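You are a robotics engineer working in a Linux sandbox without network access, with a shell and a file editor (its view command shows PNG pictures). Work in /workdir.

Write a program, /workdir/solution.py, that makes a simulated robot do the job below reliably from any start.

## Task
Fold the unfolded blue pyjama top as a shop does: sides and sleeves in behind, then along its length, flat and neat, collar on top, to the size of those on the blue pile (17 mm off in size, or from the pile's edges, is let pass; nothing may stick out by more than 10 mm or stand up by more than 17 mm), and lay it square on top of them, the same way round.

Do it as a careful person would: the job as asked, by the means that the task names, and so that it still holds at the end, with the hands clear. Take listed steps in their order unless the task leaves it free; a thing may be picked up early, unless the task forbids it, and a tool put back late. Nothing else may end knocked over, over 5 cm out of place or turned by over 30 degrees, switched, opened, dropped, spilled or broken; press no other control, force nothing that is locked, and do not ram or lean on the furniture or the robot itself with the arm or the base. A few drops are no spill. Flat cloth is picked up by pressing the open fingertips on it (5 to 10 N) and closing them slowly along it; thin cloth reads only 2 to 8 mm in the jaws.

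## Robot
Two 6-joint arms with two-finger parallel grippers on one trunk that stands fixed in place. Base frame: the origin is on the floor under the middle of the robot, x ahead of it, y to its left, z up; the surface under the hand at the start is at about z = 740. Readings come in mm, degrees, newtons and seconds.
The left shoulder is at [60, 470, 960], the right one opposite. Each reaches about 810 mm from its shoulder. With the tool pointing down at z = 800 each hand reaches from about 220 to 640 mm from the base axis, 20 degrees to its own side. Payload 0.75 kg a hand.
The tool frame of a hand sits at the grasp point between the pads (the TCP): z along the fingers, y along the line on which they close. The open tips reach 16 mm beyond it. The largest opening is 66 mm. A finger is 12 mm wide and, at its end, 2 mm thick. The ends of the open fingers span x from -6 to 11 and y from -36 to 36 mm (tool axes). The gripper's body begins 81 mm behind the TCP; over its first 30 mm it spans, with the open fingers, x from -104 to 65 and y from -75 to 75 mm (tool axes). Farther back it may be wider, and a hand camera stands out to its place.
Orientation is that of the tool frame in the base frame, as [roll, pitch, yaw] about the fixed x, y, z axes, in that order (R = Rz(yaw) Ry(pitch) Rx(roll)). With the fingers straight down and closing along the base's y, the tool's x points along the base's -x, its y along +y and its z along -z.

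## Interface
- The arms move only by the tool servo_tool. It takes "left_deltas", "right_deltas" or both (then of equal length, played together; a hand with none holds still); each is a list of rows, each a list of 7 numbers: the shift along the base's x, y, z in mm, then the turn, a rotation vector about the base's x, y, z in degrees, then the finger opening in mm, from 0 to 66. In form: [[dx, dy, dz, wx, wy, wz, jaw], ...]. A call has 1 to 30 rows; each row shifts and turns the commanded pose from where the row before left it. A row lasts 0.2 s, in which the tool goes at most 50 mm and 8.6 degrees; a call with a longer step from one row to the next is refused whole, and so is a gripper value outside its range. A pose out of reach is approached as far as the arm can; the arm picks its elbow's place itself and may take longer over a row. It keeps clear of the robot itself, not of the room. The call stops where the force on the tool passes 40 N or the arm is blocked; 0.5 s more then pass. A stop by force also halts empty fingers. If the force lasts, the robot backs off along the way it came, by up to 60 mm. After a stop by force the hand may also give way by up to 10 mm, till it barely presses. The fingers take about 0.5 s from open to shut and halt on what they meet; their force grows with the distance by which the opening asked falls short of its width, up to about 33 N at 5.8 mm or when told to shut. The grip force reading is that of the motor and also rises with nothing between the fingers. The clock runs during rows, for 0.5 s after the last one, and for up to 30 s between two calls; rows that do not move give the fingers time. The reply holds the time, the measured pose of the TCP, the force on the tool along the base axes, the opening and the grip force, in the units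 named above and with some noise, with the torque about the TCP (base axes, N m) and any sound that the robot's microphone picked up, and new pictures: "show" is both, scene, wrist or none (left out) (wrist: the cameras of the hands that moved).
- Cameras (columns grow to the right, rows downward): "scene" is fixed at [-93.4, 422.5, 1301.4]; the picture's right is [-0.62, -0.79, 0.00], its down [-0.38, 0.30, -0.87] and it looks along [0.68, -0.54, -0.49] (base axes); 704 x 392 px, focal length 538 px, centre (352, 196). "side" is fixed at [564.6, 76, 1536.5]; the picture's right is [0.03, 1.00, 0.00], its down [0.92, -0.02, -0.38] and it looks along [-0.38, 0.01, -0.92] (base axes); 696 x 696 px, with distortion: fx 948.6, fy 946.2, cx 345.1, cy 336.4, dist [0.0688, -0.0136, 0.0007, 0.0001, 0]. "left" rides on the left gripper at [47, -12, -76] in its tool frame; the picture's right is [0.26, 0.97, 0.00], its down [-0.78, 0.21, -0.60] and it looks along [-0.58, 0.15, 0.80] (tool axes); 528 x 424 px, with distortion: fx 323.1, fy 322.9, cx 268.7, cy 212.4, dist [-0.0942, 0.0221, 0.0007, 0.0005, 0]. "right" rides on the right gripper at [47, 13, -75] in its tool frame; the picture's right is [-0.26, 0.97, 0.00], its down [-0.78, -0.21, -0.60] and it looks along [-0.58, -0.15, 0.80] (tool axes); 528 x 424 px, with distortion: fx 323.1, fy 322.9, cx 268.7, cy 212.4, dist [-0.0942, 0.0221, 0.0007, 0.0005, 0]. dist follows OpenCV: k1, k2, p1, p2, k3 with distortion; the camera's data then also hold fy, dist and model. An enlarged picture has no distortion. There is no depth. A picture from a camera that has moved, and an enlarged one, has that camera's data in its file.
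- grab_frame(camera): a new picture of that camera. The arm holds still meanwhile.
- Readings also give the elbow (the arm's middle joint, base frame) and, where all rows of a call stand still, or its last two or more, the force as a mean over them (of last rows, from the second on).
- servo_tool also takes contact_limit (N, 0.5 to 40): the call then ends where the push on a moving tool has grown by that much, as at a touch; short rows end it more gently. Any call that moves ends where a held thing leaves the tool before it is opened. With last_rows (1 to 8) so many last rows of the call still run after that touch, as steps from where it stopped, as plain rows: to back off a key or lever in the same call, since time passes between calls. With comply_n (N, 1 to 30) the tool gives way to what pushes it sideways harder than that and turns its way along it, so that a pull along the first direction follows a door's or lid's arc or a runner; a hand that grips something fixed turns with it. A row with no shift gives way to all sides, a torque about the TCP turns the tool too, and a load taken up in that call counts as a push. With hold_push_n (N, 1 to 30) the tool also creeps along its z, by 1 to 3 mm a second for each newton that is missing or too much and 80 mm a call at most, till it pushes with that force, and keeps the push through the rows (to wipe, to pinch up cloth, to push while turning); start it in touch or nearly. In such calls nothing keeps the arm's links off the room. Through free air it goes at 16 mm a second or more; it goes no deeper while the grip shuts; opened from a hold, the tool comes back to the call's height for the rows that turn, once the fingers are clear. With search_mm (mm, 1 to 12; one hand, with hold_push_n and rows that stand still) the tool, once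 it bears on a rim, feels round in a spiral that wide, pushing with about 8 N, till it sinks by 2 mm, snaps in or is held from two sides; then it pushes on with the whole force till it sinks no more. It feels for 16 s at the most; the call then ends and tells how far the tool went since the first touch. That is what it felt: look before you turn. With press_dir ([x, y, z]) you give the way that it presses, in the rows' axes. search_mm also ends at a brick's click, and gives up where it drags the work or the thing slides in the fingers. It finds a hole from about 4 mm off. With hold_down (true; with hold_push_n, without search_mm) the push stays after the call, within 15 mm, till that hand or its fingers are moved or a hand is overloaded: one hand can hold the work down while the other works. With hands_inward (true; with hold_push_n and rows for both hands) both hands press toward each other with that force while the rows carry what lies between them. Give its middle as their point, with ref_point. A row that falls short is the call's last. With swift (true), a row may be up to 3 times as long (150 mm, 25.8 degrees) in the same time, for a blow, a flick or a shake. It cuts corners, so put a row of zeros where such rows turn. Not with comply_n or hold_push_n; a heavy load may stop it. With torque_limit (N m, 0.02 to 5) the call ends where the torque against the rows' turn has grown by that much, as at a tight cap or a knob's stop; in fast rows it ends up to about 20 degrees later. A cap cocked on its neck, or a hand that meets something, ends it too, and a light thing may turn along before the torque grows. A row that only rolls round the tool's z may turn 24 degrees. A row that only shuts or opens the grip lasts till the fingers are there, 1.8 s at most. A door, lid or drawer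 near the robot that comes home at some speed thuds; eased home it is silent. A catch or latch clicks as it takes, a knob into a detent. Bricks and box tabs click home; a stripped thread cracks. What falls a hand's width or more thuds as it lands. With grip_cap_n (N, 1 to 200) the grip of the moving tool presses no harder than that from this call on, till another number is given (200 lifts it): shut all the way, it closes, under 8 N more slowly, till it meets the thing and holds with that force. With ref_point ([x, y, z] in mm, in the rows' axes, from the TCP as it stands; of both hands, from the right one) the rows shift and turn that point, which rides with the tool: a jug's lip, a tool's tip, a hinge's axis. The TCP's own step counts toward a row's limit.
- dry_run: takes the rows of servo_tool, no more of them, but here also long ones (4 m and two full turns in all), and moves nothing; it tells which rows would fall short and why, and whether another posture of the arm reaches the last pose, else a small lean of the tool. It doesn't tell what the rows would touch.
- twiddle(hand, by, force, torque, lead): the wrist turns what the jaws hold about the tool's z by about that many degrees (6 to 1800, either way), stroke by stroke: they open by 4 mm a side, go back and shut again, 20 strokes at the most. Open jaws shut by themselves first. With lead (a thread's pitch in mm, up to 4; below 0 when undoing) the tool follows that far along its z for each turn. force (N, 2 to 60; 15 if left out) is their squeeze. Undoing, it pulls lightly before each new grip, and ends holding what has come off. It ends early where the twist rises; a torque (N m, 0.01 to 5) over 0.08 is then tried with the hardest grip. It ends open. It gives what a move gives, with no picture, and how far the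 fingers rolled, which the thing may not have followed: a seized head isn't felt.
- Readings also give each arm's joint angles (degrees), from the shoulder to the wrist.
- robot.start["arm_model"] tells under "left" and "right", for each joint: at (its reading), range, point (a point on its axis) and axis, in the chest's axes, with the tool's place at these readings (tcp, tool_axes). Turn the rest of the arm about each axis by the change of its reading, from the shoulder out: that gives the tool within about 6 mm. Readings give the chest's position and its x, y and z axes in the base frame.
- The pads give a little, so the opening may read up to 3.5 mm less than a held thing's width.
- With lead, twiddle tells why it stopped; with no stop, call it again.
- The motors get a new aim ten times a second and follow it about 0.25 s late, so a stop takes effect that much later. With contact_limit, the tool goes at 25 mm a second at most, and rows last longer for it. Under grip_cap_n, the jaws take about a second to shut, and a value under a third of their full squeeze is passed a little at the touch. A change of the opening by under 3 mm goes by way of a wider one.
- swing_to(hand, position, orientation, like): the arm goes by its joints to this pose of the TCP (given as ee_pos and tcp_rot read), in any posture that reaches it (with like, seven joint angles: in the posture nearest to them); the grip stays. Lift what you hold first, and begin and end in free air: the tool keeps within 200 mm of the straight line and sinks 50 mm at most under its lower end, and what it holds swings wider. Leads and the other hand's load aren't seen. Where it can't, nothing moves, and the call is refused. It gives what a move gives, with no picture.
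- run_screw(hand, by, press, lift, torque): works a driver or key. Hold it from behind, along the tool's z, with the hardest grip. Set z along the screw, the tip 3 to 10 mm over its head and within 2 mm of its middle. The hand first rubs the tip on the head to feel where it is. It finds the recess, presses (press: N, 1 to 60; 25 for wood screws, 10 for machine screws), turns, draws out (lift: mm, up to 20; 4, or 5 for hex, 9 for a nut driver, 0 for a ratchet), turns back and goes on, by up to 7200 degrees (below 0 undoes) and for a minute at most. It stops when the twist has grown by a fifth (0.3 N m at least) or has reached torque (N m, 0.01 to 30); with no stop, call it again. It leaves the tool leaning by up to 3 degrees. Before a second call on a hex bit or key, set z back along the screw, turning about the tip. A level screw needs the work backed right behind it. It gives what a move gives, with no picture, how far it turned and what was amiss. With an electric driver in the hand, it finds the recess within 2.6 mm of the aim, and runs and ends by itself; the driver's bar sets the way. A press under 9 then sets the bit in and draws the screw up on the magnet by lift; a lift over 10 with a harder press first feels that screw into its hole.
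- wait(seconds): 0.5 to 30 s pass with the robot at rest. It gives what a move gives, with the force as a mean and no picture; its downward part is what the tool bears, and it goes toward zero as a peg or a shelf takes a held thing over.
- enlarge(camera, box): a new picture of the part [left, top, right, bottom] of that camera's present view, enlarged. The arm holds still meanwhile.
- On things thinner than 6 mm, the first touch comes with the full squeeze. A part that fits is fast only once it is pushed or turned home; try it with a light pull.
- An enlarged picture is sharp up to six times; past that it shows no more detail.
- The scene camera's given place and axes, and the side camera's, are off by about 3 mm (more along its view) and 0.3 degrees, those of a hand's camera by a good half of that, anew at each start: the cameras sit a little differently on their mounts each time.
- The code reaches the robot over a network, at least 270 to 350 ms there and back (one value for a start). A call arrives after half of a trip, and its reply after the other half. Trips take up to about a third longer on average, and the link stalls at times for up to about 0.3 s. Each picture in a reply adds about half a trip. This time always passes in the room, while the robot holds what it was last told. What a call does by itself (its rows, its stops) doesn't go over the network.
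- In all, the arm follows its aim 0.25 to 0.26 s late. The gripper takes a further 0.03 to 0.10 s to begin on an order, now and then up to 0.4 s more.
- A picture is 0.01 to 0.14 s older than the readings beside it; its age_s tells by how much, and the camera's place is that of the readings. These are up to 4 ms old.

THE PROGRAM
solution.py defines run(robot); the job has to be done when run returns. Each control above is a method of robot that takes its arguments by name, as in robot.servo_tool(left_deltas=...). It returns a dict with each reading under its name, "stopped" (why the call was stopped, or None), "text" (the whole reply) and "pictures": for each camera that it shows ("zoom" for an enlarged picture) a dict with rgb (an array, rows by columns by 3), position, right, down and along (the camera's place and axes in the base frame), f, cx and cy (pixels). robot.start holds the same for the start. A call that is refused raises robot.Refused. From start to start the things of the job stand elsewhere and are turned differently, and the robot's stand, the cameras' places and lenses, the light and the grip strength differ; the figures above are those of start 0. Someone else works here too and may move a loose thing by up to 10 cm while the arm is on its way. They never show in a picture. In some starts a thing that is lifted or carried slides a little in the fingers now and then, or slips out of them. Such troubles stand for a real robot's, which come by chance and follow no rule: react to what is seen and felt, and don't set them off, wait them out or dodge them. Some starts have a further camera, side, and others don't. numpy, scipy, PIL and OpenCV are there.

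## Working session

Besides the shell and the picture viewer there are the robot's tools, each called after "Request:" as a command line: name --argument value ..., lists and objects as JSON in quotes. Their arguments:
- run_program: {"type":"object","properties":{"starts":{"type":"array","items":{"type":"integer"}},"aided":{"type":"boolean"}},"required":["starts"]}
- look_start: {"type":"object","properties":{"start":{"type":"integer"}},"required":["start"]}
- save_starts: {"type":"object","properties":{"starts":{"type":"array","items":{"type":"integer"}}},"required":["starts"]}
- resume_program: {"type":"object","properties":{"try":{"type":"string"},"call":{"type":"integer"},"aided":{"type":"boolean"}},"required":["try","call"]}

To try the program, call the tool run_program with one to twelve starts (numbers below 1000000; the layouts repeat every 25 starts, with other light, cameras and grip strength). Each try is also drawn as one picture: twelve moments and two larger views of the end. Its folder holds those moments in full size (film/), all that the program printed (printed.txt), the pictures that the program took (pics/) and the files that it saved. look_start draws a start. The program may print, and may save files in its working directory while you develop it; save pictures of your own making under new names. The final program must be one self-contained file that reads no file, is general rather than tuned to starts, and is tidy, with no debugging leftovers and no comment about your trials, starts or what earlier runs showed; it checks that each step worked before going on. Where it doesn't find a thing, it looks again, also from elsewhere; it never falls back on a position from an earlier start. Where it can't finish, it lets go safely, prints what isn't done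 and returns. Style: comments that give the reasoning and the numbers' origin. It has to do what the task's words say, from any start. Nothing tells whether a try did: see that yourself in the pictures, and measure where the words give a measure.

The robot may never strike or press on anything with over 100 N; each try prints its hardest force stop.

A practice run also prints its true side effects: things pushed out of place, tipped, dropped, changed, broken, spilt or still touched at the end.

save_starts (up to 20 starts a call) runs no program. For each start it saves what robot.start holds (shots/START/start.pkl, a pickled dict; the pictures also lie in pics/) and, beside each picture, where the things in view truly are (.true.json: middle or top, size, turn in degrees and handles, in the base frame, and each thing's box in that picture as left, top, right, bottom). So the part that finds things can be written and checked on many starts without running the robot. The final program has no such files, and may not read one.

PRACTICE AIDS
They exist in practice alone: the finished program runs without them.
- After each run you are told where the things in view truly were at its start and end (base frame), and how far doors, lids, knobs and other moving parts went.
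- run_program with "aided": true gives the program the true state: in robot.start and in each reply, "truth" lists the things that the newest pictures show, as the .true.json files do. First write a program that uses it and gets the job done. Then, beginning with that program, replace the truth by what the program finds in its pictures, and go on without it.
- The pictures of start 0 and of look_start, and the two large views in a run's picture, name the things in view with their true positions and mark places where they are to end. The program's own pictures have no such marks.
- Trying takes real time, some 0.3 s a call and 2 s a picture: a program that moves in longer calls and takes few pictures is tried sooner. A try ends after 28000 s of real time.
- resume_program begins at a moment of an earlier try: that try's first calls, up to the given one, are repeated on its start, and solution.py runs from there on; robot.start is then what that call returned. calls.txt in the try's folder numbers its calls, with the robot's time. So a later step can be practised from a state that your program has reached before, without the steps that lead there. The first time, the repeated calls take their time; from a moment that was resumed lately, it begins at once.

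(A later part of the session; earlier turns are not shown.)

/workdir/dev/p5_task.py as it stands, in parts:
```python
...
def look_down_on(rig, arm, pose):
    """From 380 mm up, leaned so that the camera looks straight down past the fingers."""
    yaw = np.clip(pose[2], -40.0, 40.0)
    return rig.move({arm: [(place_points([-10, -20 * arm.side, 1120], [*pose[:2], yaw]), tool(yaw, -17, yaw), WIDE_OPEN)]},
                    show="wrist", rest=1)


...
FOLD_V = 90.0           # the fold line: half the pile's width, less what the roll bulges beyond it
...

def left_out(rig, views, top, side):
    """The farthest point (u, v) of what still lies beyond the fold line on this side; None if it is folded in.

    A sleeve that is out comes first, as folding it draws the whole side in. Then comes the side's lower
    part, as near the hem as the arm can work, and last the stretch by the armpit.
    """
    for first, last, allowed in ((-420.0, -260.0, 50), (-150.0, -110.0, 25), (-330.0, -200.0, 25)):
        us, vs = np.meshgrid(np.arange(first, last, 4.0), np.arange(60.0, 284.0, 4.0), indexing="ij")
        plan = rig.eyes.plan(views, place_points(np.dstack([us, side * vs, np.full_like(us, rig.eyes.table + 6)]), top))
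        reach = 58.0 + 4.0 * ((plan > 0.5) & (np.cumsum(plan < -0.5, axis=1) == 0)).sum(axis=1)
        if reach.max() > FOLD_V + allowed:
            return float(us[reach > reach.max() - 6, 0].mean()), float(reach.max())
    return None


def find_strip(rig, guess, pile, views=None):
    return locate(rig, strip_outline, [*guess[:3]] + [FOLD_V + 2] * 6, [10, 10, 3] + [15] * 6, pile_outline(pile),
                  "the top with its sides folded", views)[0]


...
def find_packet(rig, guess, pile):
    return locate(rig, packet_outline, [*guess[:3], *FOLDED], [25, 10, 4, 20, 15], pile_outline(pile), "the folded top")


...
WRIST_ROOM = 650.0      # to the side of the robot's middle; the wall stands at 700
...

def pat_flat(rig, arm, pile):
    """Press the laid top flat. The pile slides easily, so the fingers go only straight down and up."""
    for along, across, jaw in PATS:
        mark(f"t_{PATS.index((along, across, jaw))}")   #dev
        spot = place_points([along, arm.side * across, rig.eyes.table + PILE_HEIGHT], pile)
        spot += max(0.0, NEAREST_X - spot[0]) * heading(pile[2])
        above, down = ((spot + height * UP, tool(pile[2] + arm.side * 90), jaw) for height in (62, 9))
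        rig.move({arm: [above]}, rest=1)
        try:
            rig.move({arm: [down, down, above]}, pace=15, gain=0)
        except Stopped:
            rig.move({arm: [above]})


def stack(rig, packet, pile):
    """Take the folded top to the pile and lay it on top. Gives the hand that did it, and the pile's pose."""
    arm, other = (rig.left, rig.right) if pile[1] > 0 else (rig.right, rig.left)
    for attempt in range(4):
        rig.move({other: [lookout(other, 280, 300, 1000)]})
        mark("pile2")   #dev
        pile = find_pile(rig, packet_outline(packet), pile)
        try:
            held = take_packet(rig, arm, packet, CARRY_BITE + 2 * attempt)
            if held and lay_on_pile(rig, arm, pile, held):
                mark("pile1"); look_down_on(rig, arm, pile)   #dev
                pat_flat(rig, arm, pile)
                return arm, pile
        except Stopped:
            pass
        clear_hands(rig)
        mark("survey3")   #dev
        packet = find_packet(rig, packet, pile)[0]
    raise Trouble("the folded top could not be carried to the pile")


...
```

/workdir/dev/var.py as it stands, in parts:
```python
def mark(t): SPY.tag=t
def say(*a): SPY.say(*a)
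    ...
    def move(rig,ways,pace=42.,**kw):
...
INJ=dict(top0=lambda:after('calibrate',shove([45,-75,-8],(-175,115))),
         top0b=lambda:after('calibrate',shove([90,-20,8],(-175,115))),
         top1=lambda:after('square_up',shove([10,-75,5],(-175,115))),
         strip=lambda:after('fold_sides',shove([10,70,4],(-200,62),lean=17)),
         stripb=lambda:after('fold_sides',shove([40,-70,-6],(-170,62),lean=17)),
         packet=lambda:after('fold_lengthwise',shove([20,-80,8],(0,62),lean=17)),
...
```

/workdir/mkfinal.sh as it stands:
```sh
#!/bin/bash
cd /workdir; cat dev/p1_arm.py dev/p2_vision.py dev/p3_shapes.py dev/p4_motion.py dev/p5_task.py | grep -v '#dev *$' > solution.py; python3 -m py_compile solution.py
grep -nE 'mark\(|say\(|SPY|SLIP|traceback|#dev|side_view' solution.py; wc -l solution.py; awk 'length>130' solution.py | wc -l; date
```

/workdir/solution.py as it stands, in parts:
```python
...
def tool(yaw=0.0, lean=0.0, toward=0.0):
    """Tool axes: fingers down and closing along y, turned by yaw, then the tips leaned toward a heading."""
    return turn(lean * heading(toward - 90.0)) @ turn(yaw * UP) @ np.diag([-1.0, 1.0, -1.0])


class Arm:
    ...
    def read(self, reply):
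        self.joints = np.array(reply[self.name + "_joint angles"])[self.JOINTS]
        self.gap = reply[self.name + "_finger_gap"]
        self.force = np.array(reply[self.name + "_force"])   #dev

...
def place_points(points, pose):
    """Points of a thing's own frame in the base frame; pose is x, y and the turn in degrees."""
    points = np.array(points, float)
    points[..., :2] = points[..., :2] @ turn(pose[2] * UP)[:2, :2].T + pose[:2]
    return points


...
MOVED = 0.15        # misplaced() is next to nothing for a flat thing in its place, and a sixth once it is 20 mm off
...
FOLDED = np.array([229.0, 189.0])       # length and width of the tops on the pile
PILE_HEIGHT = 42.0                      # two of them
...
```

```bash
cd /workdir && cat dev/dbg.py; tail -3 runs/037_start885/calls.txt; grep -nE "^#.* (pile1|pile3|s_pile) \||^pile|^placed" runs/037_start885/log.txt runs/037_start876/log.txt | cut -c1-130; grep -n "resum\|log.pkl" dev/e[5-9].py | head -5
```

```text
import os, pickle, time, traceback
np.set_printoptions(precision=1, suppress=True, linewidth=200)
class Spy:
    """development only: logs calls and views"""
    def __init__(s, robot):
        s.r=robot; s.start=robot.start; s.Refused=robot.Refused; s.f=open('log.txt','w'); s.t0=time.time(); s.tag=''; s.views=[]; s.truths=[]; s.joints=[]; s.last=robot.start; s.n=0
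        s.num=int(os.getcwd().split('start')[-1].split('_')[0]) if 'start' in os.getcwd() else 0
    def say(s,*a): print(*a,file=s.f,flush=True)
    def __getattr__(s,name):
        def f(**kw):
            s.last=getattr(s.r,name)(**kw); s.n+=1; s.kw=kw; s.name=name; return s.last
        return f
def spy_on(robot):
    global SPY
    SPY=Spy(robot); take=Rig.take
    def take2(rig,reply):
        v=take(rig,reply); s=SPY
        import sys
        fr=sys._getframe(1); names=[]
        while fr and len(names)<1:
            if fr.f_code.co_name not in('move','press','grab','<listcomp>','take2'): names.append(fr.f_code.co_name)
            fr=fr.f_back
        line=f"#{s.n} {reply.get('time_s',0):.1f}s rt{time.time()-s.t0:.0f} {names[0]} {s.tag}"
        for a in rig.arms:
            if a.name+'_deltas' in getattr(s,'kw',{}):
                s.joints.append(dict(n=s.n,tag=s.tag,arm=a.name,q=a.joints.copy(),cmd=a.command,qc=a.inverse(*a.command,a.joints),drag=a.drag.copy(),bias=np.zeros(6),unsure=a.unsure,press='hold_push_n' in s.kw,F=a.force,T=reply.get(a.name+'_wrist_torque'),J=a.forward(a.joints)[2]))
                p,R=a.pose(); line+=f" | {a.name[0]} {p} e={p-a.aim[0]} F={a.force} gap={a.gap}"
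        if reply.get('stopped'): line+=' STOP '+reply['stopped'][:80]
        if s.name!='grab_frame': s.say(line)
        for tl in (reply.get('text') or '').split('\n'):
            if any(w in tl for w in ('short','reach','thud','itself')): s.say('   TEXT',tl[:300])
        for w in v: s.views.append((s.n,s.tag or names[0],w))
        for t in reply.get('truth') or []:
            if t['name'].startswith('unf') and getattr(s,'lt',None)!=t.get('own_corners'):
                s.lt=t.get('own_corners'); s.say('   truth',np.array(t['own_corners']).astype(int).tolist(),'neck',t['neck'],'top',t['top_z'],'open',t['lies_open'])
            s.truths.append((s.n,s.tag,t))
        s.rig=rig
        return v
    Rig.take=take2
    return SPY
def spy_save():
    s=SPY
    if not hasattr(s,'rig'): return
    s.rig.eyes.place([w for _,_,w in s.views])
    pickle.dump(dict(joints=s.joints,truths=s.truths,errors=s.rig.eyes.errors,certainty=s.rig.eyes.certainty,cast=s.rig.eyes.cast,extra=getattr(s,'__dict__').get('extra'),
       views=[dict(n=n,tag=t,camera=w.camera,rgb=w.rgb,origin=w.origin,axes=w.axes,lens=w.lens,dist=w.dist,given=w.given,joints=getattr(w,'joints',None)) for n,t,w in s.views]),open('log.pkl','wb'))
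def run(robot):
    spy=spy_on(robot)
    try: main(spy)
    except Exception: spy.say(traceback.format_exc()); print(traceback.format_exc()[-300:])
    finally: spy_save()
88 193.9 s servo_tool
89 197.6 s servo_tool
90 201.0 s servo_tool
runs/037_start885/log.txt:7:pile [340.9 384.9   0.   -0.4] [0.9675324675324676, 0.8516129032258064]
runs/037_start885/log.txt:82:pile [340.2 385.1  -0.1  -0.6] [0.9605263157894737, 0.8246753246753247]
runs/037_start885/log.txt:105:pile [340.7 385.   -0.1  -0.5] [0.961038961038961, 0.8181818181818182]
runs/037_start885/log.txt:129:#74 161.9s rt1293 look_down_on pile1 | l [ 330.   365.7 1119.4] e=[-0.7  0.7 -0.6] F=[-2.6  1.6 -3.2
runs/037_start885/log.txt:151:#89 197.6s rt1459 look_down_on pile3 | l [ 330.5  363.7 1118.8] e=[-0.2 -1.3 -1.2] F=[-4.4  0.8 -3. 
runs/037_start885/log.txt:152:placed [ -0.6  -4.6  -2.7 225.1 191. ] cov 0.8650306748466258 0.021806853582554516
runs/037_start885/log.txt:153:#90 201.0s rt1464 side_view s_pile | r [288.1  89.  800.6] e=[-0.5 -0.5  0.6] F=[-1.7 -4.   1.3] gap
runs/037_start876/log.txt:7:pile [323.  401.1  22.7  -0.4] [0.948051948051948, 0.8451612903225807]
runs/037_start876/log.txt:111:pile [322.3 401.   22.6  -0.3] [0.961038961038961, 0.8516129032258064]
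runs/037_start876/log.txt:136:#80 170.1s rt1335 look_down_on pile1 | l [ 320.8  381.4 1115.7] e=[ 0.   2.7 -4.3] F=[-3.2  1.1 -2.6
runs/037_start876/log.txt:156:#95 205.5s rt1520 look_down_on pile3 | l [ 320.3  380.2 1117.3] e=[-0.4  1.5 -2.7] F=[-2.4 -0.3 -2.8
runs/037_start876/log.txt:157:placed [ -7.1  -2.3  -7.2 219.9 193.3] cov 0.8650306748466258 0.019169329073482427
runs/037_start876/log.txt:158:#96 208.9s rt1525 side_view s_pile | r [268.6  93.2 799.6] e=[ 0.4 -1.6 -0.4] F=[-0.9 -1.7  1.5] gap
```

```bash
cd /workdir && rm -rf dev_037 && cp -r dev dev_037 && python3 - <<'E'
p='dev/p5_task.py'; s=open(p).read()
old=s[s.index("def left_out"):s.index("def find_strip")]
new='''def farthest(rig, views, pose, side, first, last, height):
    """The point (u, v) at which cloth reaches farthest to one side of a pose's middle line, between two values of u."""
    us, vs = np.meshgrid(np.arange(first, last, 4.0), np.arange(60.0, 284.0, 2.0), indexing="ij")
    plan = rig.eyes.plan(views, place_points(np.dstack([us, side * vs, np.full_like(us, rig.eyes.table + height)]), pose))
    reach = 59.0 + 2.0 * ((plan > 0.5) & (np.cumsum(plan < -0.5, axis=1) == 0)).sum(axis=1)
    return float(us[reach > reach.max() - 5, 0].mean()), float(reach.max())


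def left_out(rig, views, top, side):
    """The farthest point (u, v) of what still lies beyond the fold line on this side; None if it is folded in.

    A sleeve that is out comes first, as folding it draws the whole side in. Then comes the side's lower
    part, as near the hem as the arm can work, and last the stretch by the armpit.
    """
    for first, last, allowed in ((-420.0, -260.0, 50), (-150.0, -110.0, 25), (-330.0, -200.0, 25)):
        point = farthest(rig, views, top, side, first, last, 6.0)
        if point[1] > FOLD_V + allowed:
            return point
    return None


'''
s=s.replace(old,new)
s=s.replace('''def pat_flat(''','''TUCK_AT = 6.0
TUCK_TO = 0.0
TUCK_JAW = 30.0


def tuck_in(rig, arm, pile):
    """Push in a shoulder or a corner of the hem that overhangs the pile's side."""
    mark("pile1")   #dev
    views, edge = look_down_on(rig, arm, pile), FOLDED[1] / 2
    for side in (-arm.side, arm.side):
        along, across = farthest(rig, views, pile, side, 0.0, 100.0, PILE_HEIGHT + 8)
        say("  overhang", side, along, across - edge)   #dev
        if not TUCK_AT < across - edge < 30:
            continue

        def at(beyond, height):     # the fingers' straight faces, 6 mm from their middle, are toward the top
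            point = [min(along, 65.0), side * (edge + 6 + beyond), rig.eyes.table + PILE_HEIGHT + height]
            return place_points(point, pile), tool(pile[2] - side * 90), TUCK_JAW

        start, between = across - edge + 8, (place_points([0, 0, rig.eyes.table + 160], pile), tool(pile[2]), TUCK_JAW)
        if abs(at(start, 0)[0][1]) > WRIST_ROOM - 40:
            continue
        mark("tuck")   #dev
        rig.move({arm: [between, at(start, 50)]}, rest=1, gain=0.8)
        rig.move({arm: [at(start, -4)]}, pace=20, rest=1)
        rig.move({arm: [at(TUCK_TO, -4)]}, pace=6, rest=1, gain=0)
        rig.move({arm: [at(start, -4), at(start, 50), between]}, pace=25)
    mark("pile1b"); look_down_on(rig, arm, pile)   #dev


def pat_flat(''')
s=s.replace('''                mark("pile1"); look_down_on(rig, arm, pile)   #dev
                pat_flat''','''                tuck_in(rig, arm, pile)
                pat_flat''')
open(p,'w').write(s)
E
cat >> dev/var.py <<'E'
def skew(deg,dv=0):
    real=globals()['lay_on_pile']
    globals()['lay_on_pile']=lambda rig,arm,pile,held:(globals().update(MOVED=1.),real(rig,arm,pile+[0,dv,deg,0],held),globals().update(MOVED=.15))[1]
def shear(v):
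    real=globals()['turn_over']
    def g(*a):
        globals()['LAY_SHIFT']=v; return real(*a)
    globals()['turn_over']=g; globals()['straighten']=lambda rig,hem,pile:(mark('survey2'),find_packet(rig,[*place_points([-80,0],hem),hem[2]],pile)[0])[1]
INJ.update(L=lambda:shear(-22.),R=lambda:shear(0.),cw=lambda:skew(-6),ccw=lambda:skew(6),vr=lambda:skew(0,-9),vl=lambda:skew(0,9))
DO={900:'L',901:'L',902:'L',903:'L',904:'R',905:'R',906:'R',907:'cw',908:'cw',909:'ccw',910:'vr',916:'vl'}
E
./mk.sh p5_task var && cat > t_ov.py <<'E'
from ev import *
import glob
g={}; exec(open('solution.py').read(),g)
E
python3 fake.py 900 2>&1 | tail -3; sed -n 1,60p fake.py | cut -c1-220 | grep -n "wall\|leaf\|clear" | head
```

```text
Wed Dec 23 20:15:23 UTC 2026
Not done: laying the top square on the pile (the top does not lie neatly on the pile).
900 [641.0, 520.0]
20:LEAF=json.load(open('/workdir/leaflets.json')).get(str(int(sys.argv[1])%25),[591,420]) if len(sys.argv)<3 else [591,420]
23:def leaf_dist(P):
27:def clearance(a):
33:    d=min(leaf_dist(t+BOX@R.T).min(),leaf_dist(links).min()-45); k=g['SPY'].tag
34:    P=t+BOX@R.T; j=leaf_dist(P).argmin()
35:    if d<CLEAR.get(k,(999,))[0]: CLEAR[k]=(round(d),a.name[0],tuple(t.round().astype(int).tolist()),tuple(BOX[j].tolist()) if leaf_dist(P).min()<=d else 'link')
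```

Request:
run_program --starts '[900,901,902,903,904,905,906,907,908,909,910,916]' --aided true

```text
start 900: the program ran to its end; ended at 192 s after 81 calls; force stops 0; side effects: none; picture: runs/038_start900/film.png
truly, at the start (base frame, mm): unfolded blue pyjama top middle [436.0, 49.0, 742.0], its own corners (two of the hem, then the upper outer ends) [[648.0, 240.0, 742.0], [684.0, -91.0, 742.0], [349.0, -214.0, 743.0], [295.0, 288.0, 743.0]], the middle of its top edge [234.0, 27.0, 742.0], 100% lying open; folded blue pyjama top middle [361.0, 475.0, 771.0], turned -84.0 degrees; folded blue pyjama top middle [361.0, 482.0, 750.0], turned -87.0 degrees; parcel leaflet middle [641.0, 520.0, 873.0], turned 90.0 degrees
truly, at the end (base frame, mm): unfolded blue pyjama top middle [347.0, 480.0, 794.0], its own corners (two of the hem, then the upper outer ends) [[419.0, 563.0, 788.0], [436.0, 420.0, 787.0], [389.0, 530.0, 796.0], [379.0, 426.0, 795.0]], the middle of its top edge [453.0, 478.0, 784.0], 27% lying open; folded blue pyjama top middle [361.0, 475.0, 771.0], turned -84.0 degrees; folded blue pyjama top middle [361.0, 482.0, 750.0], turned -87.0 degrees; parcel leaflet middle [641.0, 520.0, 873.0], turned 90.0 degrees
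truly, parts that move: small brown box left top flap turns from 90 (shut) to 0 (open) degrees: 0 at the start, 0 to 0 on the way, 0 at the end; small brown box front top flap turns from 90 (shut) to 0 (open) degrees: 0 at the start, 0 to 0 on the way, 0 at the end; small brown box back top flap turns from 90 (shut) to 0 (open) degrees: 0 at the start, 0 to 0 on the way, 0 at the end; small brown box right top flap turns from 90 (shut) to 0 (open) degrees: -0 at the start, -0 to -0 on the way, -0 at the end; small brown box back wall turns from 90 (shut) to 0 (open) degrees: 178 at the start, 178 to 178 on the way, 178 at the end; small brown box left wall turns from 90 (shut) to 0 (open) degrees: 2 at the start, 2 to 2 on the way, 2 at the end; small brown box left bottom flap turns from 90 (shut) to 0 (open) degrees: 0 at the start, 0 to 0 on the way, 0 at the end; small brown box back bottom flap turns from 90 (shut) to 0 (open) degrees: 0 at the start, 0 to 0 on the way, 0 at the end
The folded top lies on the pile: it measures 221 by 185 mm, its edges within 6 mm of the pile's.

start 901: the program ran to its end; ended at 186 s after 81 calls; force stops 0; side effects: none; picture: runs/038_start901/film.png
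truly, at the start (base frame, mm): unfolded blue pyjama top middle [436.0, -69.0, 742.0], its own corners (two of the hem, then the upper outer ends) [[628.0, 142.0, 742.0], [697.0, -184.0, 742.0], [376.0, -339.0, 743.0], [273.0, 154.0, 742.0]], the middle of its top edge [238.0, -110.0, 742.0], 100% lying open; folded blue pyjama top middle [328.0, 397.0, 771.0], turned -67.0 degrees; folded blue pyjama top middle [325.0, 400.0, 750.0], turned -70.0 degrees; parcel leaflet middle [591.0, 420.0, 873.0], turned 90.0 degrees
truly, at the end (base frame, mm): unfolded blue pyjama top middle [314.0, 392.0, 793.0], its own corners (two of the hem, then the upper outer ends) [[359.0, 497.0, 783.0], [420.0, 363.0, 787.0], [341.0, 450.0, 794.0], [355.0, 348.0, 797.0]], the middle of its top edge [421.0, 421.0, 783.0], 28% lying open; folded blue pyjama top middle [328.0, 397.0, 771.0], turned -67.0 degrees; folded blue pyjama top middle [325.0, 400.0, 750.0], turned -70.0 degrees; parcel leaflet middle [591.0, 420.0, 873.0], turned 90.0 degrees
truly, parts that move: small brown box back top flap turns from 90 (shut) to 0 (open) degrees: 0 at the start, 0 to 0 on the way, 0 at the end; small brown box right top flap turns from 90 (shut) to 0 (open) degrees: -0 at the start, -0 to -0 on the way, -0 at the end; small brown box left top flap turns from 90 (shut) to 0 (open) degrees: 0 at the start, 0 to 0 on the way, 0 at the end; small brown box front top flap turns from 90 (shut) to 0 (open) degrees: 0 at the start, 0 to 0 on the way, 0 at the end; small brown box back wall turns from 90 (shut) to 0 (open) degrees: 178 at the start, 178 to 178 on the way, 178 at the end; small brown box left wall turns from 90 (shut) to 0 (open) degrees: 2 at the start, 2 to 2 on the way, 2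 at the end; small brown box back bottom flap turns from 90 (shut) to 0 (open) degrees: 0 at the start, 0 to 0 on the way, 0 at the end; small brown box left bottom flap turns from 90 (shut) to 0 (open) degrees: 0 at the start, 0 to 0 on the way, 0 at the end
The folded top lies on the pile: it measures 224 by 186 mm, its edges within 8 mm of the pile's.

start 902: the program ran to its end; ended at 177 s after 77 calls; force stops 0; side effects: none; picture: runs/038_start902/film.png
truly, at the start (base frame, mm): unfolded blue pyjama top middle [437.0, -27.0, 742.0], its own corners (two of the hem, then the upper outer ends) [[647.0, 166.0, 742.0], [687.0, -164.0, 742.0], [354.0, -291.0, 743.0], [292.0, 210.0, 743.0]], the middle of its top edge [236.0, -52.0, 742.0], 100% lying open; folded blue pyjama top middle [332.0, 406.0, 771.0], turned -115.0 degrees; folded blue pyjama top middle [330.0, 415.0, 750.0], turned -118.0 degrees
truly, at the end (base frame, mm): unfolded blue pyjama top middle [323.0, 408.0, 794.0], its own corners (two of the hem, then the upper outer ends) [[427.0, 442.0, 787.0], [373.0, 314.0, 787.0], [383.0, 440.0, 797.0], [326.0, 338.0, 797.0]], the middle of its top edge [418.0, 354.0, 783.0], 27% lying open; folded blue pyjama top middle [332.0, 406.0, 771.0], turned -115.0 degrees; folded blue pyjama top middle [330.0, 415.0, 750.0], turned -118.0 degrees; parcel leaflet middle [591.0, 470.0, 873.0], turned 90.0 degrees
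truly, parts that move: small brown box back top flap turns from 90 (shut) to 0 (open) degrees: 0 at the start, 0 to 0 on the way, 0 at the end; small brown box right top flap turns from 90 (shut) to 0 (open) degrees: -0 at the start, -0 to -0 on the way, -0 at the end; small brown box front top flap turns from 90 (shut) to 0 (open) degrees: 0 at the start, 0 to 0 on the way, 0 at the end; small brown box left top flap turns from 90 (shut) to 0 (open) degrees: 0 at the start, 0 to 0 on the way, 0 at the end; small brown box back wall turns from 90 (shut) to 0 (open) degrees: 178 at the start, 178 to 178 on the way, 178 at the end; small brown box left wall turns from 90 (shut) to 0 (open) degrees: 2 at the start, 2 to 2 on the way, 2 at the end; small brown box back bottom flap turns from 90 (shut) to 0 (open) degrees: 0 at the start, 0 to 0 on the way, 0 at the end; small brown box left bottom flap turns from 90 (shut) to 0 (open) degrees: 0 at the start, 0 to 0 on the way, 0 at the end
The folded top lies on the pile: it measures 222 by 176 mm, its edges within 7 mm of the pile's.

start 903: the program ran to its end; ended at 197 s after 85 calls; force stops 0; side effects: none; picture: runs/038_start903/film.png
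truly, at the start (base frame, mm): unfolded blue pyjama top middle [467.0, -88.0, 742.0], its own corners (two of the hem, then the upper outer ends) [[709.0, 63.0, 742.0], [687.0, -269.0, 742.0], [336.0, -332.0, 743.0], [369.0, 171.0, 743.0]], the middle of its top edge [264.0, -75.0, 742.0], 100% lying open; folded blue pyjama top middle [356.0, 378.0, 771.0], turned -82.0 degrees; folded blue pyjama top middle [356.0, 386.0, 750.0], turned -84.0 degrees; parcel leaflet middle [641.0, 420.0, 873.0], turned 90.0 degrees
truly, at the end (base frame, mm): unfolded blue pyjama top middle [339.0, 379.0, 793.0], its own corners (two of the hem, then the upper outer ends) [[418.0, 464.0, 785.0], [431.0, 321.0, 787.0], [383.0, 424.0, 794.0], [355.0, 329.0, 797.0]], the middle of its top edge [446.0, 370.0, 783.0], 29% lying open; folded blue pyjama top middle [356.0, 378.0, 771.0], turned -82.0 degrees; folded blue pyjama top middle [356.0, 386.0, 750.0], turned -84.0 degrees; parcel leaflet middle [641.0, 420.0, 873.0], turned 90.0 degrees
truly, parts that move: small brown box back top flap turns from 90 (shut) to 0 (open) degrees: 0 at the start, 0 to 0 on the way, 0 at the end; small brown box front top flap turns from 90 (shut) to 0 (open) degrees: 0 at the start, 0 to 0 on the way, 0 at the end; small brown box right top flap turns from 90 (shut) to 0 (open) degrees: -0 at the start, -0 to -0 on the way, -0 at the end; small brown box back wall turns from 90 (shut) to 0 (open) degrees: 178 at the start, 178 to 178 on the way, 178 at the end; small brown box left top flap turns from 90 (shut) to 0 (open) degrees: 0 at the start, 0 to 0 on the way, 0 at the end; small brown box left wall turns from 90 (shut) to 0 (open) degrees: 2 at the start, 2 to 2 on the way, 2 at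 the end; small brown box back bottom flap turns from 90 (shut) to 0 (open) degrees: 0 at the start, 0 to 0 on the way, 0 at the end
The folded top lies on the pile: it measures 226 by 190 mm, its edges within 11 mm of the pile's.

start 904: the program ran to its end; ended at 204 s after 85 calls; force stops 0; side effects: none; picture: runs/038_start904/film.png
truly, at the start (base frame, mm): unfolded blue pyjama top middle [414.0, -56.0, 742.0], its own corners (two of the hem, then the upper outer ends) [[601.0, 160.0, 742.0], [678.0, -164.0, 742.0], [362.0, -327.0, 743.0], [244.0, 163.0, 742.0]], the middle of its top edge [217.0, -103.0, 742.0], 100% lying open; folded blue pyjama top middle [335.0, 398.0, 771.0], turned -77.0 degrees; folded blue pyjama top middle [334.0, 407.0, 750.0], turned -80.0 degrees
truly, at the end (base frame, mm): unfolded blue pyjama top middle [320.0, 398.0, 794.0], its own corners (two of the hem, then the upper outer ends) [[389.0, 473.0, 788.0], [417.0, 334.0, 788.0], [344.0, 466.0, 800.0], [360.0, 362.0, 787.0]], the middle of its top edge [425.0, 432.0, 783.0], 29% lying open; folded blue pyjama top middle [335.0, 398.0, 771.0], turned -77.0 degrees; folded blue pyjama top middle [334.0, 407.0, 750.0], turned -80.0 degrees; parcel leaflet middle [591.0, 470.0, 873.0], turned 90.0 degrees
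truly, parts that move: small brown box front top flap turns from 90 (shut) to 0 (open) degrees: 0 at the start, 0 to 0 on the way, 0 at the end; small brown box back top flap turns from 90 (shut) to 0 (open) degrees: 0 at the start, 0 to 0 on the way, 0 at the end; small brown box right top flap turns from 90 (shut) to 0 (open) degrees: -0 at the start, -0 to -0 on the way, -0 at the end; small brown box back wall turns from 90 (shut) to 0 (open) degrees: 178 at the start, 178 to 178 on the way, 178 at the end; small brown box left top flap turns from 90 (shut) to 0 (open) degrees: 0 at the start, 0 to 0 on the way, 0 at the end; small brown box left wall turns from 90 (shut) to 0 (open) degrees: 2 at the start, 2 to 2 on the way, 2 at the end; small brown box back bottom flap turns from 90 (shut) to 0 (open) degrees: 0 at the start, 0 to 0 on the way, 0 at the end
The folded top lies on the pile: it measures 221 by 197 mm, its edges within 8 mm of the pile's.

start 905: the program ran to its end; ended at 204 s after 85 calls; force stops 0; side effects: none; picture: runs/038_start905/film.png
truly, at the start (base frame, mm): unfolded blue pyjama top middle [416.0, -10.0, 742.0], its own corners (two of the hem, then the upper outer ends) [[628.0, 181.0, 742.0], [664.0, -150.0, 742.0], [331.0, -272.0, 742.0], [275.0, 229.0, 743.0]], the middle of its top edge [214.0, -32.0, 742.0], 100% lying open; folded blue pyjama top middle [323.0, 401.0, 771.0], turned -70.0 degrees; folded blue pyjama top middle [321.0, 405.0, 750.0], turned -73.0 degrees
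truly, at the end (base frame, mm): unfolded blue pyjama top middle [311.0, 396.0, 793.0], its own corners (two of the hem, then the upper outer ends) [[366.0, 476.0, 787.0], [414.0, 347.0, 787.0], [333.0, 458.0, 801.0], [355.0, 365.0, 787.0]], the middle of its top edge [413.0, 445.0, 783.0], 29% lying open; folded blue pyjama top middle [323.0, 401.0, 771.0], turned -70.0 degrees; folded blue pyjama top middle [321.0, 405.0, 750.0], turned -73.0 degrees; parcel leaflet middle [591.0, 470.0, 873.0], turned 90.0 degrees
truly, parts that move: small brown box back top flap turns from 90 (shut) to 0 (open) degrees: 0 at the start, 0 to 0 on the way, 0 at the end; small brown box right top flap turns from 90 (shut) to 0 (open) degrees: -0 at the start, -0 to -0 on the way, -0 at the end; small brown box front top flap turns from 90 (shut) to 0 (open) degrees: 0 at the start, 0 to 0 on the way, 0 at the end; small brown box left top flap turns from 90 (shut) to 0 (open) degrees: 0 at the start, 0 to 0 on the way, 0 at the end; small brown box left wall turns from 90 (shut) to 0 (open) degrees: 2 at the start, 2 to 2 on the way, 2 at the end; small brown box back wall turns from 90 (shut) to 0 (open) degrees: 178 at the start, 178 to 178 on the way, 178 at the end; small brown box left bottom flap turns from 90 (shut) to 0 (open) degrees: 0 at the start, 0 to 0 on the way, 0 at the end; small brown box back bottom flap turns from 90 (shut) to 0 (open) degrees: 0 at the start, 0 to 0 on the way, 0 at the end
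The folded top lies on the pile: it measures 219 by 200 mm, its edges within 11 mm of the pile's.

start 906: the program ran to its end; ended at 190 s after 81 calls; force stops 0; side effects: none; picture: runs/038_start906/film.png
truly, at the start (base frame, mm): unfolded blue pyjama top middle [432.0, -68.0, 742.0], its own corners (two of the hem, then the upper outer ends) [[646.0, 121.0, 742.0], [679.0, -210.0, 742.0], [343.0, -330.0, 743.0], [292.0, 172.0, 743.0]], the middle of its top edge [230.0, -88.0, 742.0], 100% lying open; folded blue pyjama top middle [356.0, 394.0, 771.0], turned -96.0 degrees; folded blue pyjama top middle [354.0, 392.0, 750.0], turned -99.0 degrees
truly, at the end (base frame, mm): unfolded blue pyjama top middle [342.0, 396.0, 794.0], its own corners (two of the hem, then the upper outer ends) [[437.0, 445.0, 784.0], [412.0, 298.0, 788.0], [389.0, 445.0, 803.0], [328.0, 401.0, 789.0]], the middle of its top edge [449.0, 386.0, 783.0], 28% lying open; folded blue pyjama top middle [356.0, 394.0, 771.0], turned -96.0 degrees; folded blue pyjama top middle [354.0, 392.0, 750.0], turned -99.0 degrees; parcel leaflet middle [641.0, 420.0, 873.0], turned 90.0 degrees
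truly, parts that move: small brown box left top flap turns from 90 (shut) to 0 (open) degrees: 0 at the start, 0 to 0 on the way, 0 at the end; small brown box front top flap turns from 90 (shut) to 0 (open) degrees: 0 at the start, 0 to 0 on the way, 0 at the end; small brown box back top flap turns from 90 (shut) to 0 (open) degrees: 0 at the start, 0 to 0 on the way, 0 at the end; small brown box right top flap turns from 90 (shut) to 0 (open) degrees: -0 at the start, -0 to -0 on the way, -0 at the end; small brown box back wall turns from 90 (shut) to 0 (open) degrees: 178 at the start, 178 to 178 on the way, 178 at the end; small brown box left wall turns from 90 (shut) to 0 (open) degrees: 2 at the start, 2 to 2 on the way, 2 at the end; small brown box left bottom flap turns from 90 (shut) to 0 (open) degrees: 0 at the start, 0 to 0 on the way, 0 at the end; small brown box back bottom flap turns from 90 (shut) to 0 (open) degrees: 0 at the start, 0 to 0 on the way, 0 at the end
The folded top lies on the pile: it measures 221 by 193 mm, its edges within 8 mm of the pile's.

start 907: the program ran to its end; ended at 188 s after 81 calls; force stops 0; side effects: none; picture: runs/038_start907/film.png
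truly, at the start (base frame, mm): unfolded blue pyjama top middle [420.0, -24.0, 742.0], its own corners (two of the hem, then the upper outer ends) [[613.0, 186.0, 742.0], [680.0, -141.0, 742.0], [359.0, -295.0, 743.0], [256.0, 199.0, 743.0]], the middle of its top edge [221.0, -65.0, 742.0], 100% lying open; folded blue pyjama top middle [326.0, 400.0, 771.0], turned -75.0 degrees; folded blue pyjama top middle [325.0, 409.0, 750.0], turned -78.0 degrees; parcel leaflet middle [591.0, 470.0, 873.0], turned 90.0 degrees
truly, at the end (base frame, mm): unfolded blue pyjama top middle [319.0, 395.0, 793.0], its own corners (two of the hem, then the upper outer ends) [[383.0, 472.0, 785.0], [416.0, 341.0, 787.0], [348.0, 457.0, 799.0], [344.0, 353.0, 787.0]], the middle of its top edge [429.0, 421.0, 783.0], 28% lying open; folded blue pyjama top middle [326.0, 400.0, 771.0], turned -75.0 degrees; folded blue pyjama top middle [325.0, 409.0, 750.0], turned -78.0 degrees; parcel leaflet middle [591.0, 470.0, 873.0], turned 90.0 degrees
truly, parts that move: small brown box back top flap turns from 90 (shut) to 0 (open) degrees: 0 at the start, 0 to 0 on the way, 0 at the end; small brown box right top flap turns from 90 (shut) to 0 (open) degrees: -0 at the start, -0 to -0 on the way, -0 at the end; small brown box front top flap turns from 90 (shut) to 0 (open) degrees: 0 at the start, 0 to 0 on the way, 0 at the end; small brown box left top flap turns from 90 (shut) to 0 (open) degrees: 0 at the start, 0 to 0 on the way, 0 at the end; small brown box back wall turns from 90 (shut) to 0 (open) degrees: 178 at the start, 178 to 178 on the way, 178 at the end; small brown box left wall turns from 90 (shut) to 0 (open) degrees: 2 at the start, 2 to 2 on the way, 2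 at the end; small brown box back bottom flap turns from 90 (shut) to 0 (open) degrees: 0 at the start, 0 to 0 on the way, 0 at the end
The folded top lies on the pile: it measures 226 by 192 mm, its edges within 8 mm of the pile's.

start 908: the program ran to its end; ended at 180 s after 77 calls; force stops 0; side effects: none; picture: runs/038_start908/film.png
truly, at the start (base frame, mm): unfolded blue pyjama top middle [429.0, -53.0, 742.0], its own corners (two of the hem, then the upper outer ends) [[643.0, 136.0, 742.0], [676.0, -195.0, 742.0], [341.0, -315.0, 743.0], [289.0, 187.0, 743.0]], the middle of its top edge [227.0, -73.0, 742.0], 100% lying open; folded blue pyjama top middle [386.0, 369.0, 771.0], turned -97.0 degrees; folded blue pyjama top middle [385.0, 366.0, 750.0], turned -100.0 degrees
truly, at the end (base frame, mm): unfolded blue pyjama top middle [380.0, 373.0, 794.0], its own corners (two of the hem, then the upper outer ends) [[471.0, 431.0, 790.0], [446.0, 287.0, 787.0], [433.0, 414.0, 796.0], [388.0, 401.0, 787.0]], the middle of its top edge [487.0, 345.0, 783.0], 28% lying open; folded blue pyjama top middle [387.0, 369.0, 771.0], turned -97.0 degrees; folded blue pyjama top middle [385.0, 366.0, 750.0], turned -100.0 degrees; parcel leaflet middle [641.0, 420.0, 873.0], turned 90.0 degrees
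truly, parts that move: small brown box left top flap turns from 90 (shut) to 0 (open) degrees: 0 at the start, 0 to 0 on the way, 0 at the end; small brown box front top flap turns from 90 (shut) to 0 (open) degrees: 0 at the start, 0 to 0 on the way, 0 at the end; small brown box back top flap turns from 90 (shut) to 0 (open) degrees: 0 at the start, 0 to 0 on the way, 0 at the end; small brown box right top flap turns from 90 (shut) to 0 (open) degrees: -0 at the start, -0 to -0 on the way, -0 at the end; small brown box back wall turns from 90 (shut) to 0 (open) degrees: 178 at the start, 178 to 178 on the way, 178 at the end; small brown box left wall turns from 90 (shut) to 0 (open) degrees: 2 at the start, 2 to 2 on the way, 2 at the end; small brown box back bottom flap turns from 90 (shut) to 0 (open) degrees: 0 at the start, 0 to 0 on the way, 0 at the end
The folded top lies on the pile: it measures 225 by 187 mm, its edges within 5 mm of the pile's.

start 909: the program ran to its end; ended at 187 s after 81 calls; force stops 0; side effects: none; picture: runs/038_start909/film.png
truly, at the start (base frame, mm): unfolded blue pyjama top middle [420.0, -13.0, 742.0], its own corners (two of the hem, then the upper outer ends) [[630.0, 180.0, 742.0], [669.0, -151.0, 742.0], [336.0, -277.0, 743.0], [276.0, 224.0, 743.0]], the middle of its top edge [219.0, -37.0, 742.0], 100% lying open; folded blue pyjama top middle [333.0, 405.0, 771.0], turned -71.0 degrees; folded blue pyjama top middle [331.0, 411.0, 750.0], turned -74.0 degrees
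truly, at the end (base frame, mm): unfolded blue pyjama top middle [320.0, 403.0, 793.0], its own corners (two of the hem, then the upper outer ends) [[348.0, 499.0, 783.0], [426.0, 373.0, 787.0], [336.0, 469.0, 794.0], [353.0, 364.0, 791.0]], the middle of its top edge [423.0, 452.0, 783.0], 28% lying open; folded blue pyjama top middle [333.0, 405.0, 771.0], turned -71.0 degrees; folded blue pyjama top middle [331.0, 411.0, 750.0], turned -74.0 degrees; parcel leaflet middle [591.0, 470.0, 873.0], turned 90.0 degrees
truly, parts that move: small brown box back top flap turns from 90 (shut) to 0 (open) degrees: 0 at the start, 0 to 0 on the way, 0 at the end; small brown box right top flap turns from 90 (shut) to 0 (open) degrees: -0 at the start, -0 to -0 on the way, -0 at the end; small brown box front top flap turns from 90 (shut) to 0 (open) degrees: 0 at the start, 0 to 0 on the way, 0 at the end; small brown box back wall turns from 90 (shut) to 0 (open) degrees: 178 at the start, 178 to 178 on the way, 178 at the end; small brown box left top flap turns from 90 (shut) to 0 (open) degrees: 0 at the start, 0 to 0 on the way, 0 at the end; small brown box left wall turns from 90 (shut) to 0 (open) degrees: 2 at the start, 2 to 2 on the way, 2 at the end; small brown box back bottom flap turns from 90 (shut) to 0 (open) degrees: 0 at the start, 0 to 0 on the way, 0 at the end; small brown box left bottom flap turns from 90 (shut) to 0 (open) degrees: 0 at the start, 0 to 0 on the way, 0 at the end
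The folded top lies on the pile: it measures 227 by 189 mm, its edges within 12 mm of the pile's.

start 910: the program ran to its end; ended at 190 s after 81 calls; force stops 0; side effects: none; picture: runs/038_start910/film.png
truly, at the start (base frame, mm): unfolded blue pyjama top middle [407.0, -57.0, 742.0], its own corners (two of the hem, then the upper outer ends) [[639.0, 109.0, 742.0], [638.0, -224.0, 742.0], [292.0, -309.0, 743.0], [292.0, 196.0, 743.0]], the middle of its top edge [204.0, -57.0, 742.0], 100% lying open; folded blue pyjama top middle [343.0, 382.0, 771.0], turned -89.0 degrees; folded blue pyjama top middle [341.0, 385.0, 750.0], turned -92.0 degrees; parcel leaflet middle [591.0, 470.0, 873.0], turned 90.0 degrees
truly, at the end (base frame, mm): unfolded blue pyjama top middle [331.0, 372.0, 792.0], its own corners (two of the hem, then the upper outer ends) [[408.0, 431.0, 787.0], [417.0, 302.0, 787.0], [375.0, 418.0, 799.0], [355.0, 322.0, 788.0]], the middle of its top edge [442.0, 378.0, 783.0], 28% lying open; folded blue pyjama top middle [343.0, 382.0, 771.0], turned -89.0 degrees; folded blue pyjama top middle [341.0, 385.0, 750.0], turned -92.0 degrees; parcel leaflet middle [591.0, 470.0, 873.0], turned 90.0 degrees
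truly, parts that move: small brown box back top flap turns from 90 (shut) to 0 (open) degrees: 0 at the start, 0 to 0 on the way, 0 at the end; small brown box right top flap turns from 90 (shut) to 0 (open) degrees: -0 at the start, -0 to -0 on the way, -0 at the end; small brown box front top flap turns from 90 (shut) to 0 (open) degrees: 0 at the start, 0 to 0 on the way, 0 at the end; small brown box left top flap turns from 90 (shut) to 0 (open) degrees: 0 at the start, 0 to 0 on the way, 0 at the end; small brown box back wall turns from 90 (shut) to 0 (open) degrees: 178 at the start, 178 to 178 on the way, 178 at the end; small brown box left wall turns from 90 (shut) to 0 (open) degrees: 2 at the start, 2 to 2 on the way, 2 at the end; small brown box back bottom flap turns from 90 (shut) to 0 (open) degrees: 0 at the start, 0 to 0 on the way, 0 at the end; small brown box left bottom flap turns from 90 (shut) to 0 (open) degrees: 0 at the start, 0 to 0 on the way, 0 at the end
The folded top lies on the pile: it measures 225 by 186 mm, its edges within 9 mm of the pile's.

start 916: the program ran to its end; ended at 178 s after 77 calls; force stops 0; side effects: none; picture: runs/038_start916/film.png
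truly, at the start (base frame, mm): unfolded blue pyjama top middle [432.0, 18.0, 742.0], its own corners (two of the hem, then the upper outer ends) [[633.0, 220.0, 742.0], [688.0, -108.0, 742.0], [360.0, -250.0, 743.0], [277.0, 248.0, 743.0]], the middle of its top edge [232.0, -15.0, 742.0], 100% lying open; parcel leaflet middle [591.0, 520.0, 873.0], turned 90.0 degrees; folded blue pyjama top middle [329.0, 463.0, 771.0], turned -108.0 degrees; folded blue pyjama top middle [327.0, 468.0, 750.0], turned -111.0 degrees; small brown box right top flap middle [826.0, 220.0, 747.0], turned to -0.0 degrees (shut 90.0, open 0.0); small brown box back top flap middle [822.0, 192.0, 754.0], turned to 0.0 degrees (shut 90.0, open 0.0)
truly, at the end (base frame, mm): unfolded blue pyjama top middle [315.0, 473.0, 794.0], its own corners (two of the hem, then the upper outer ends) [[415.0, 514.0, 783.0], [375.0, 378.0, 786.0], [372.0, 503.0, 798.0], [318.0, 406.0, 798.0]], the middle of its top edge [415.0, 434.0, 783.0], 26% lying open; folded blue pyjama top middle [329.0, 463.0, 771.0], turned -108.0 degrees; folded blue pyjama top middle [327.0, 468.0, 750.0], turned -111.0 degrees; parcel leaflet middle [591.0, 520.0, 873.0], turned 90.0 degrees
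truly, parts that move: small brown box right top flap turns from 90 (shut) to 0 (open) degrees: -0 at the start, -0 to -0 on the way, -0 at the end; small brown box back top flap turns from 90 (shut) to 0 (open) degrees: 0 at the start, 0 to 0 on the way, 0 at the end; small brown box front top flap turns from 90 (shut) to 0 (open) degrees: 0 at the start, 0 to 0 on the way, 0 at the end; small brown box left top flap turns from 90 (shut) to 0 (open) degrees: 0 at the start, 0 to 0 on the way, 0 at the end; small brown box back wall turns from 90 (shut) to 0 (open) degrees: 178 at the start, 178 to 178 on the way, 178 at the end; small brown box left wall turns from 90 (shut) to 0 (open) degrees: 2 at the start, 2 to 2 on the way, 2 at the end; small brown box back bottom flap turns from 90 (shut) to 0 (open) degrees: 0 at the start, 0 to 0 on the way, 0 at the end; small brown box left bottom flap turns from 90 (shut) to 0 (open) degrees: 0 at the start, 0 to 0 on the way, 0 at the end
The folded top lies on the pile: it measures 223 by 181 mm, its edges within 8 mm of the pile's.
```

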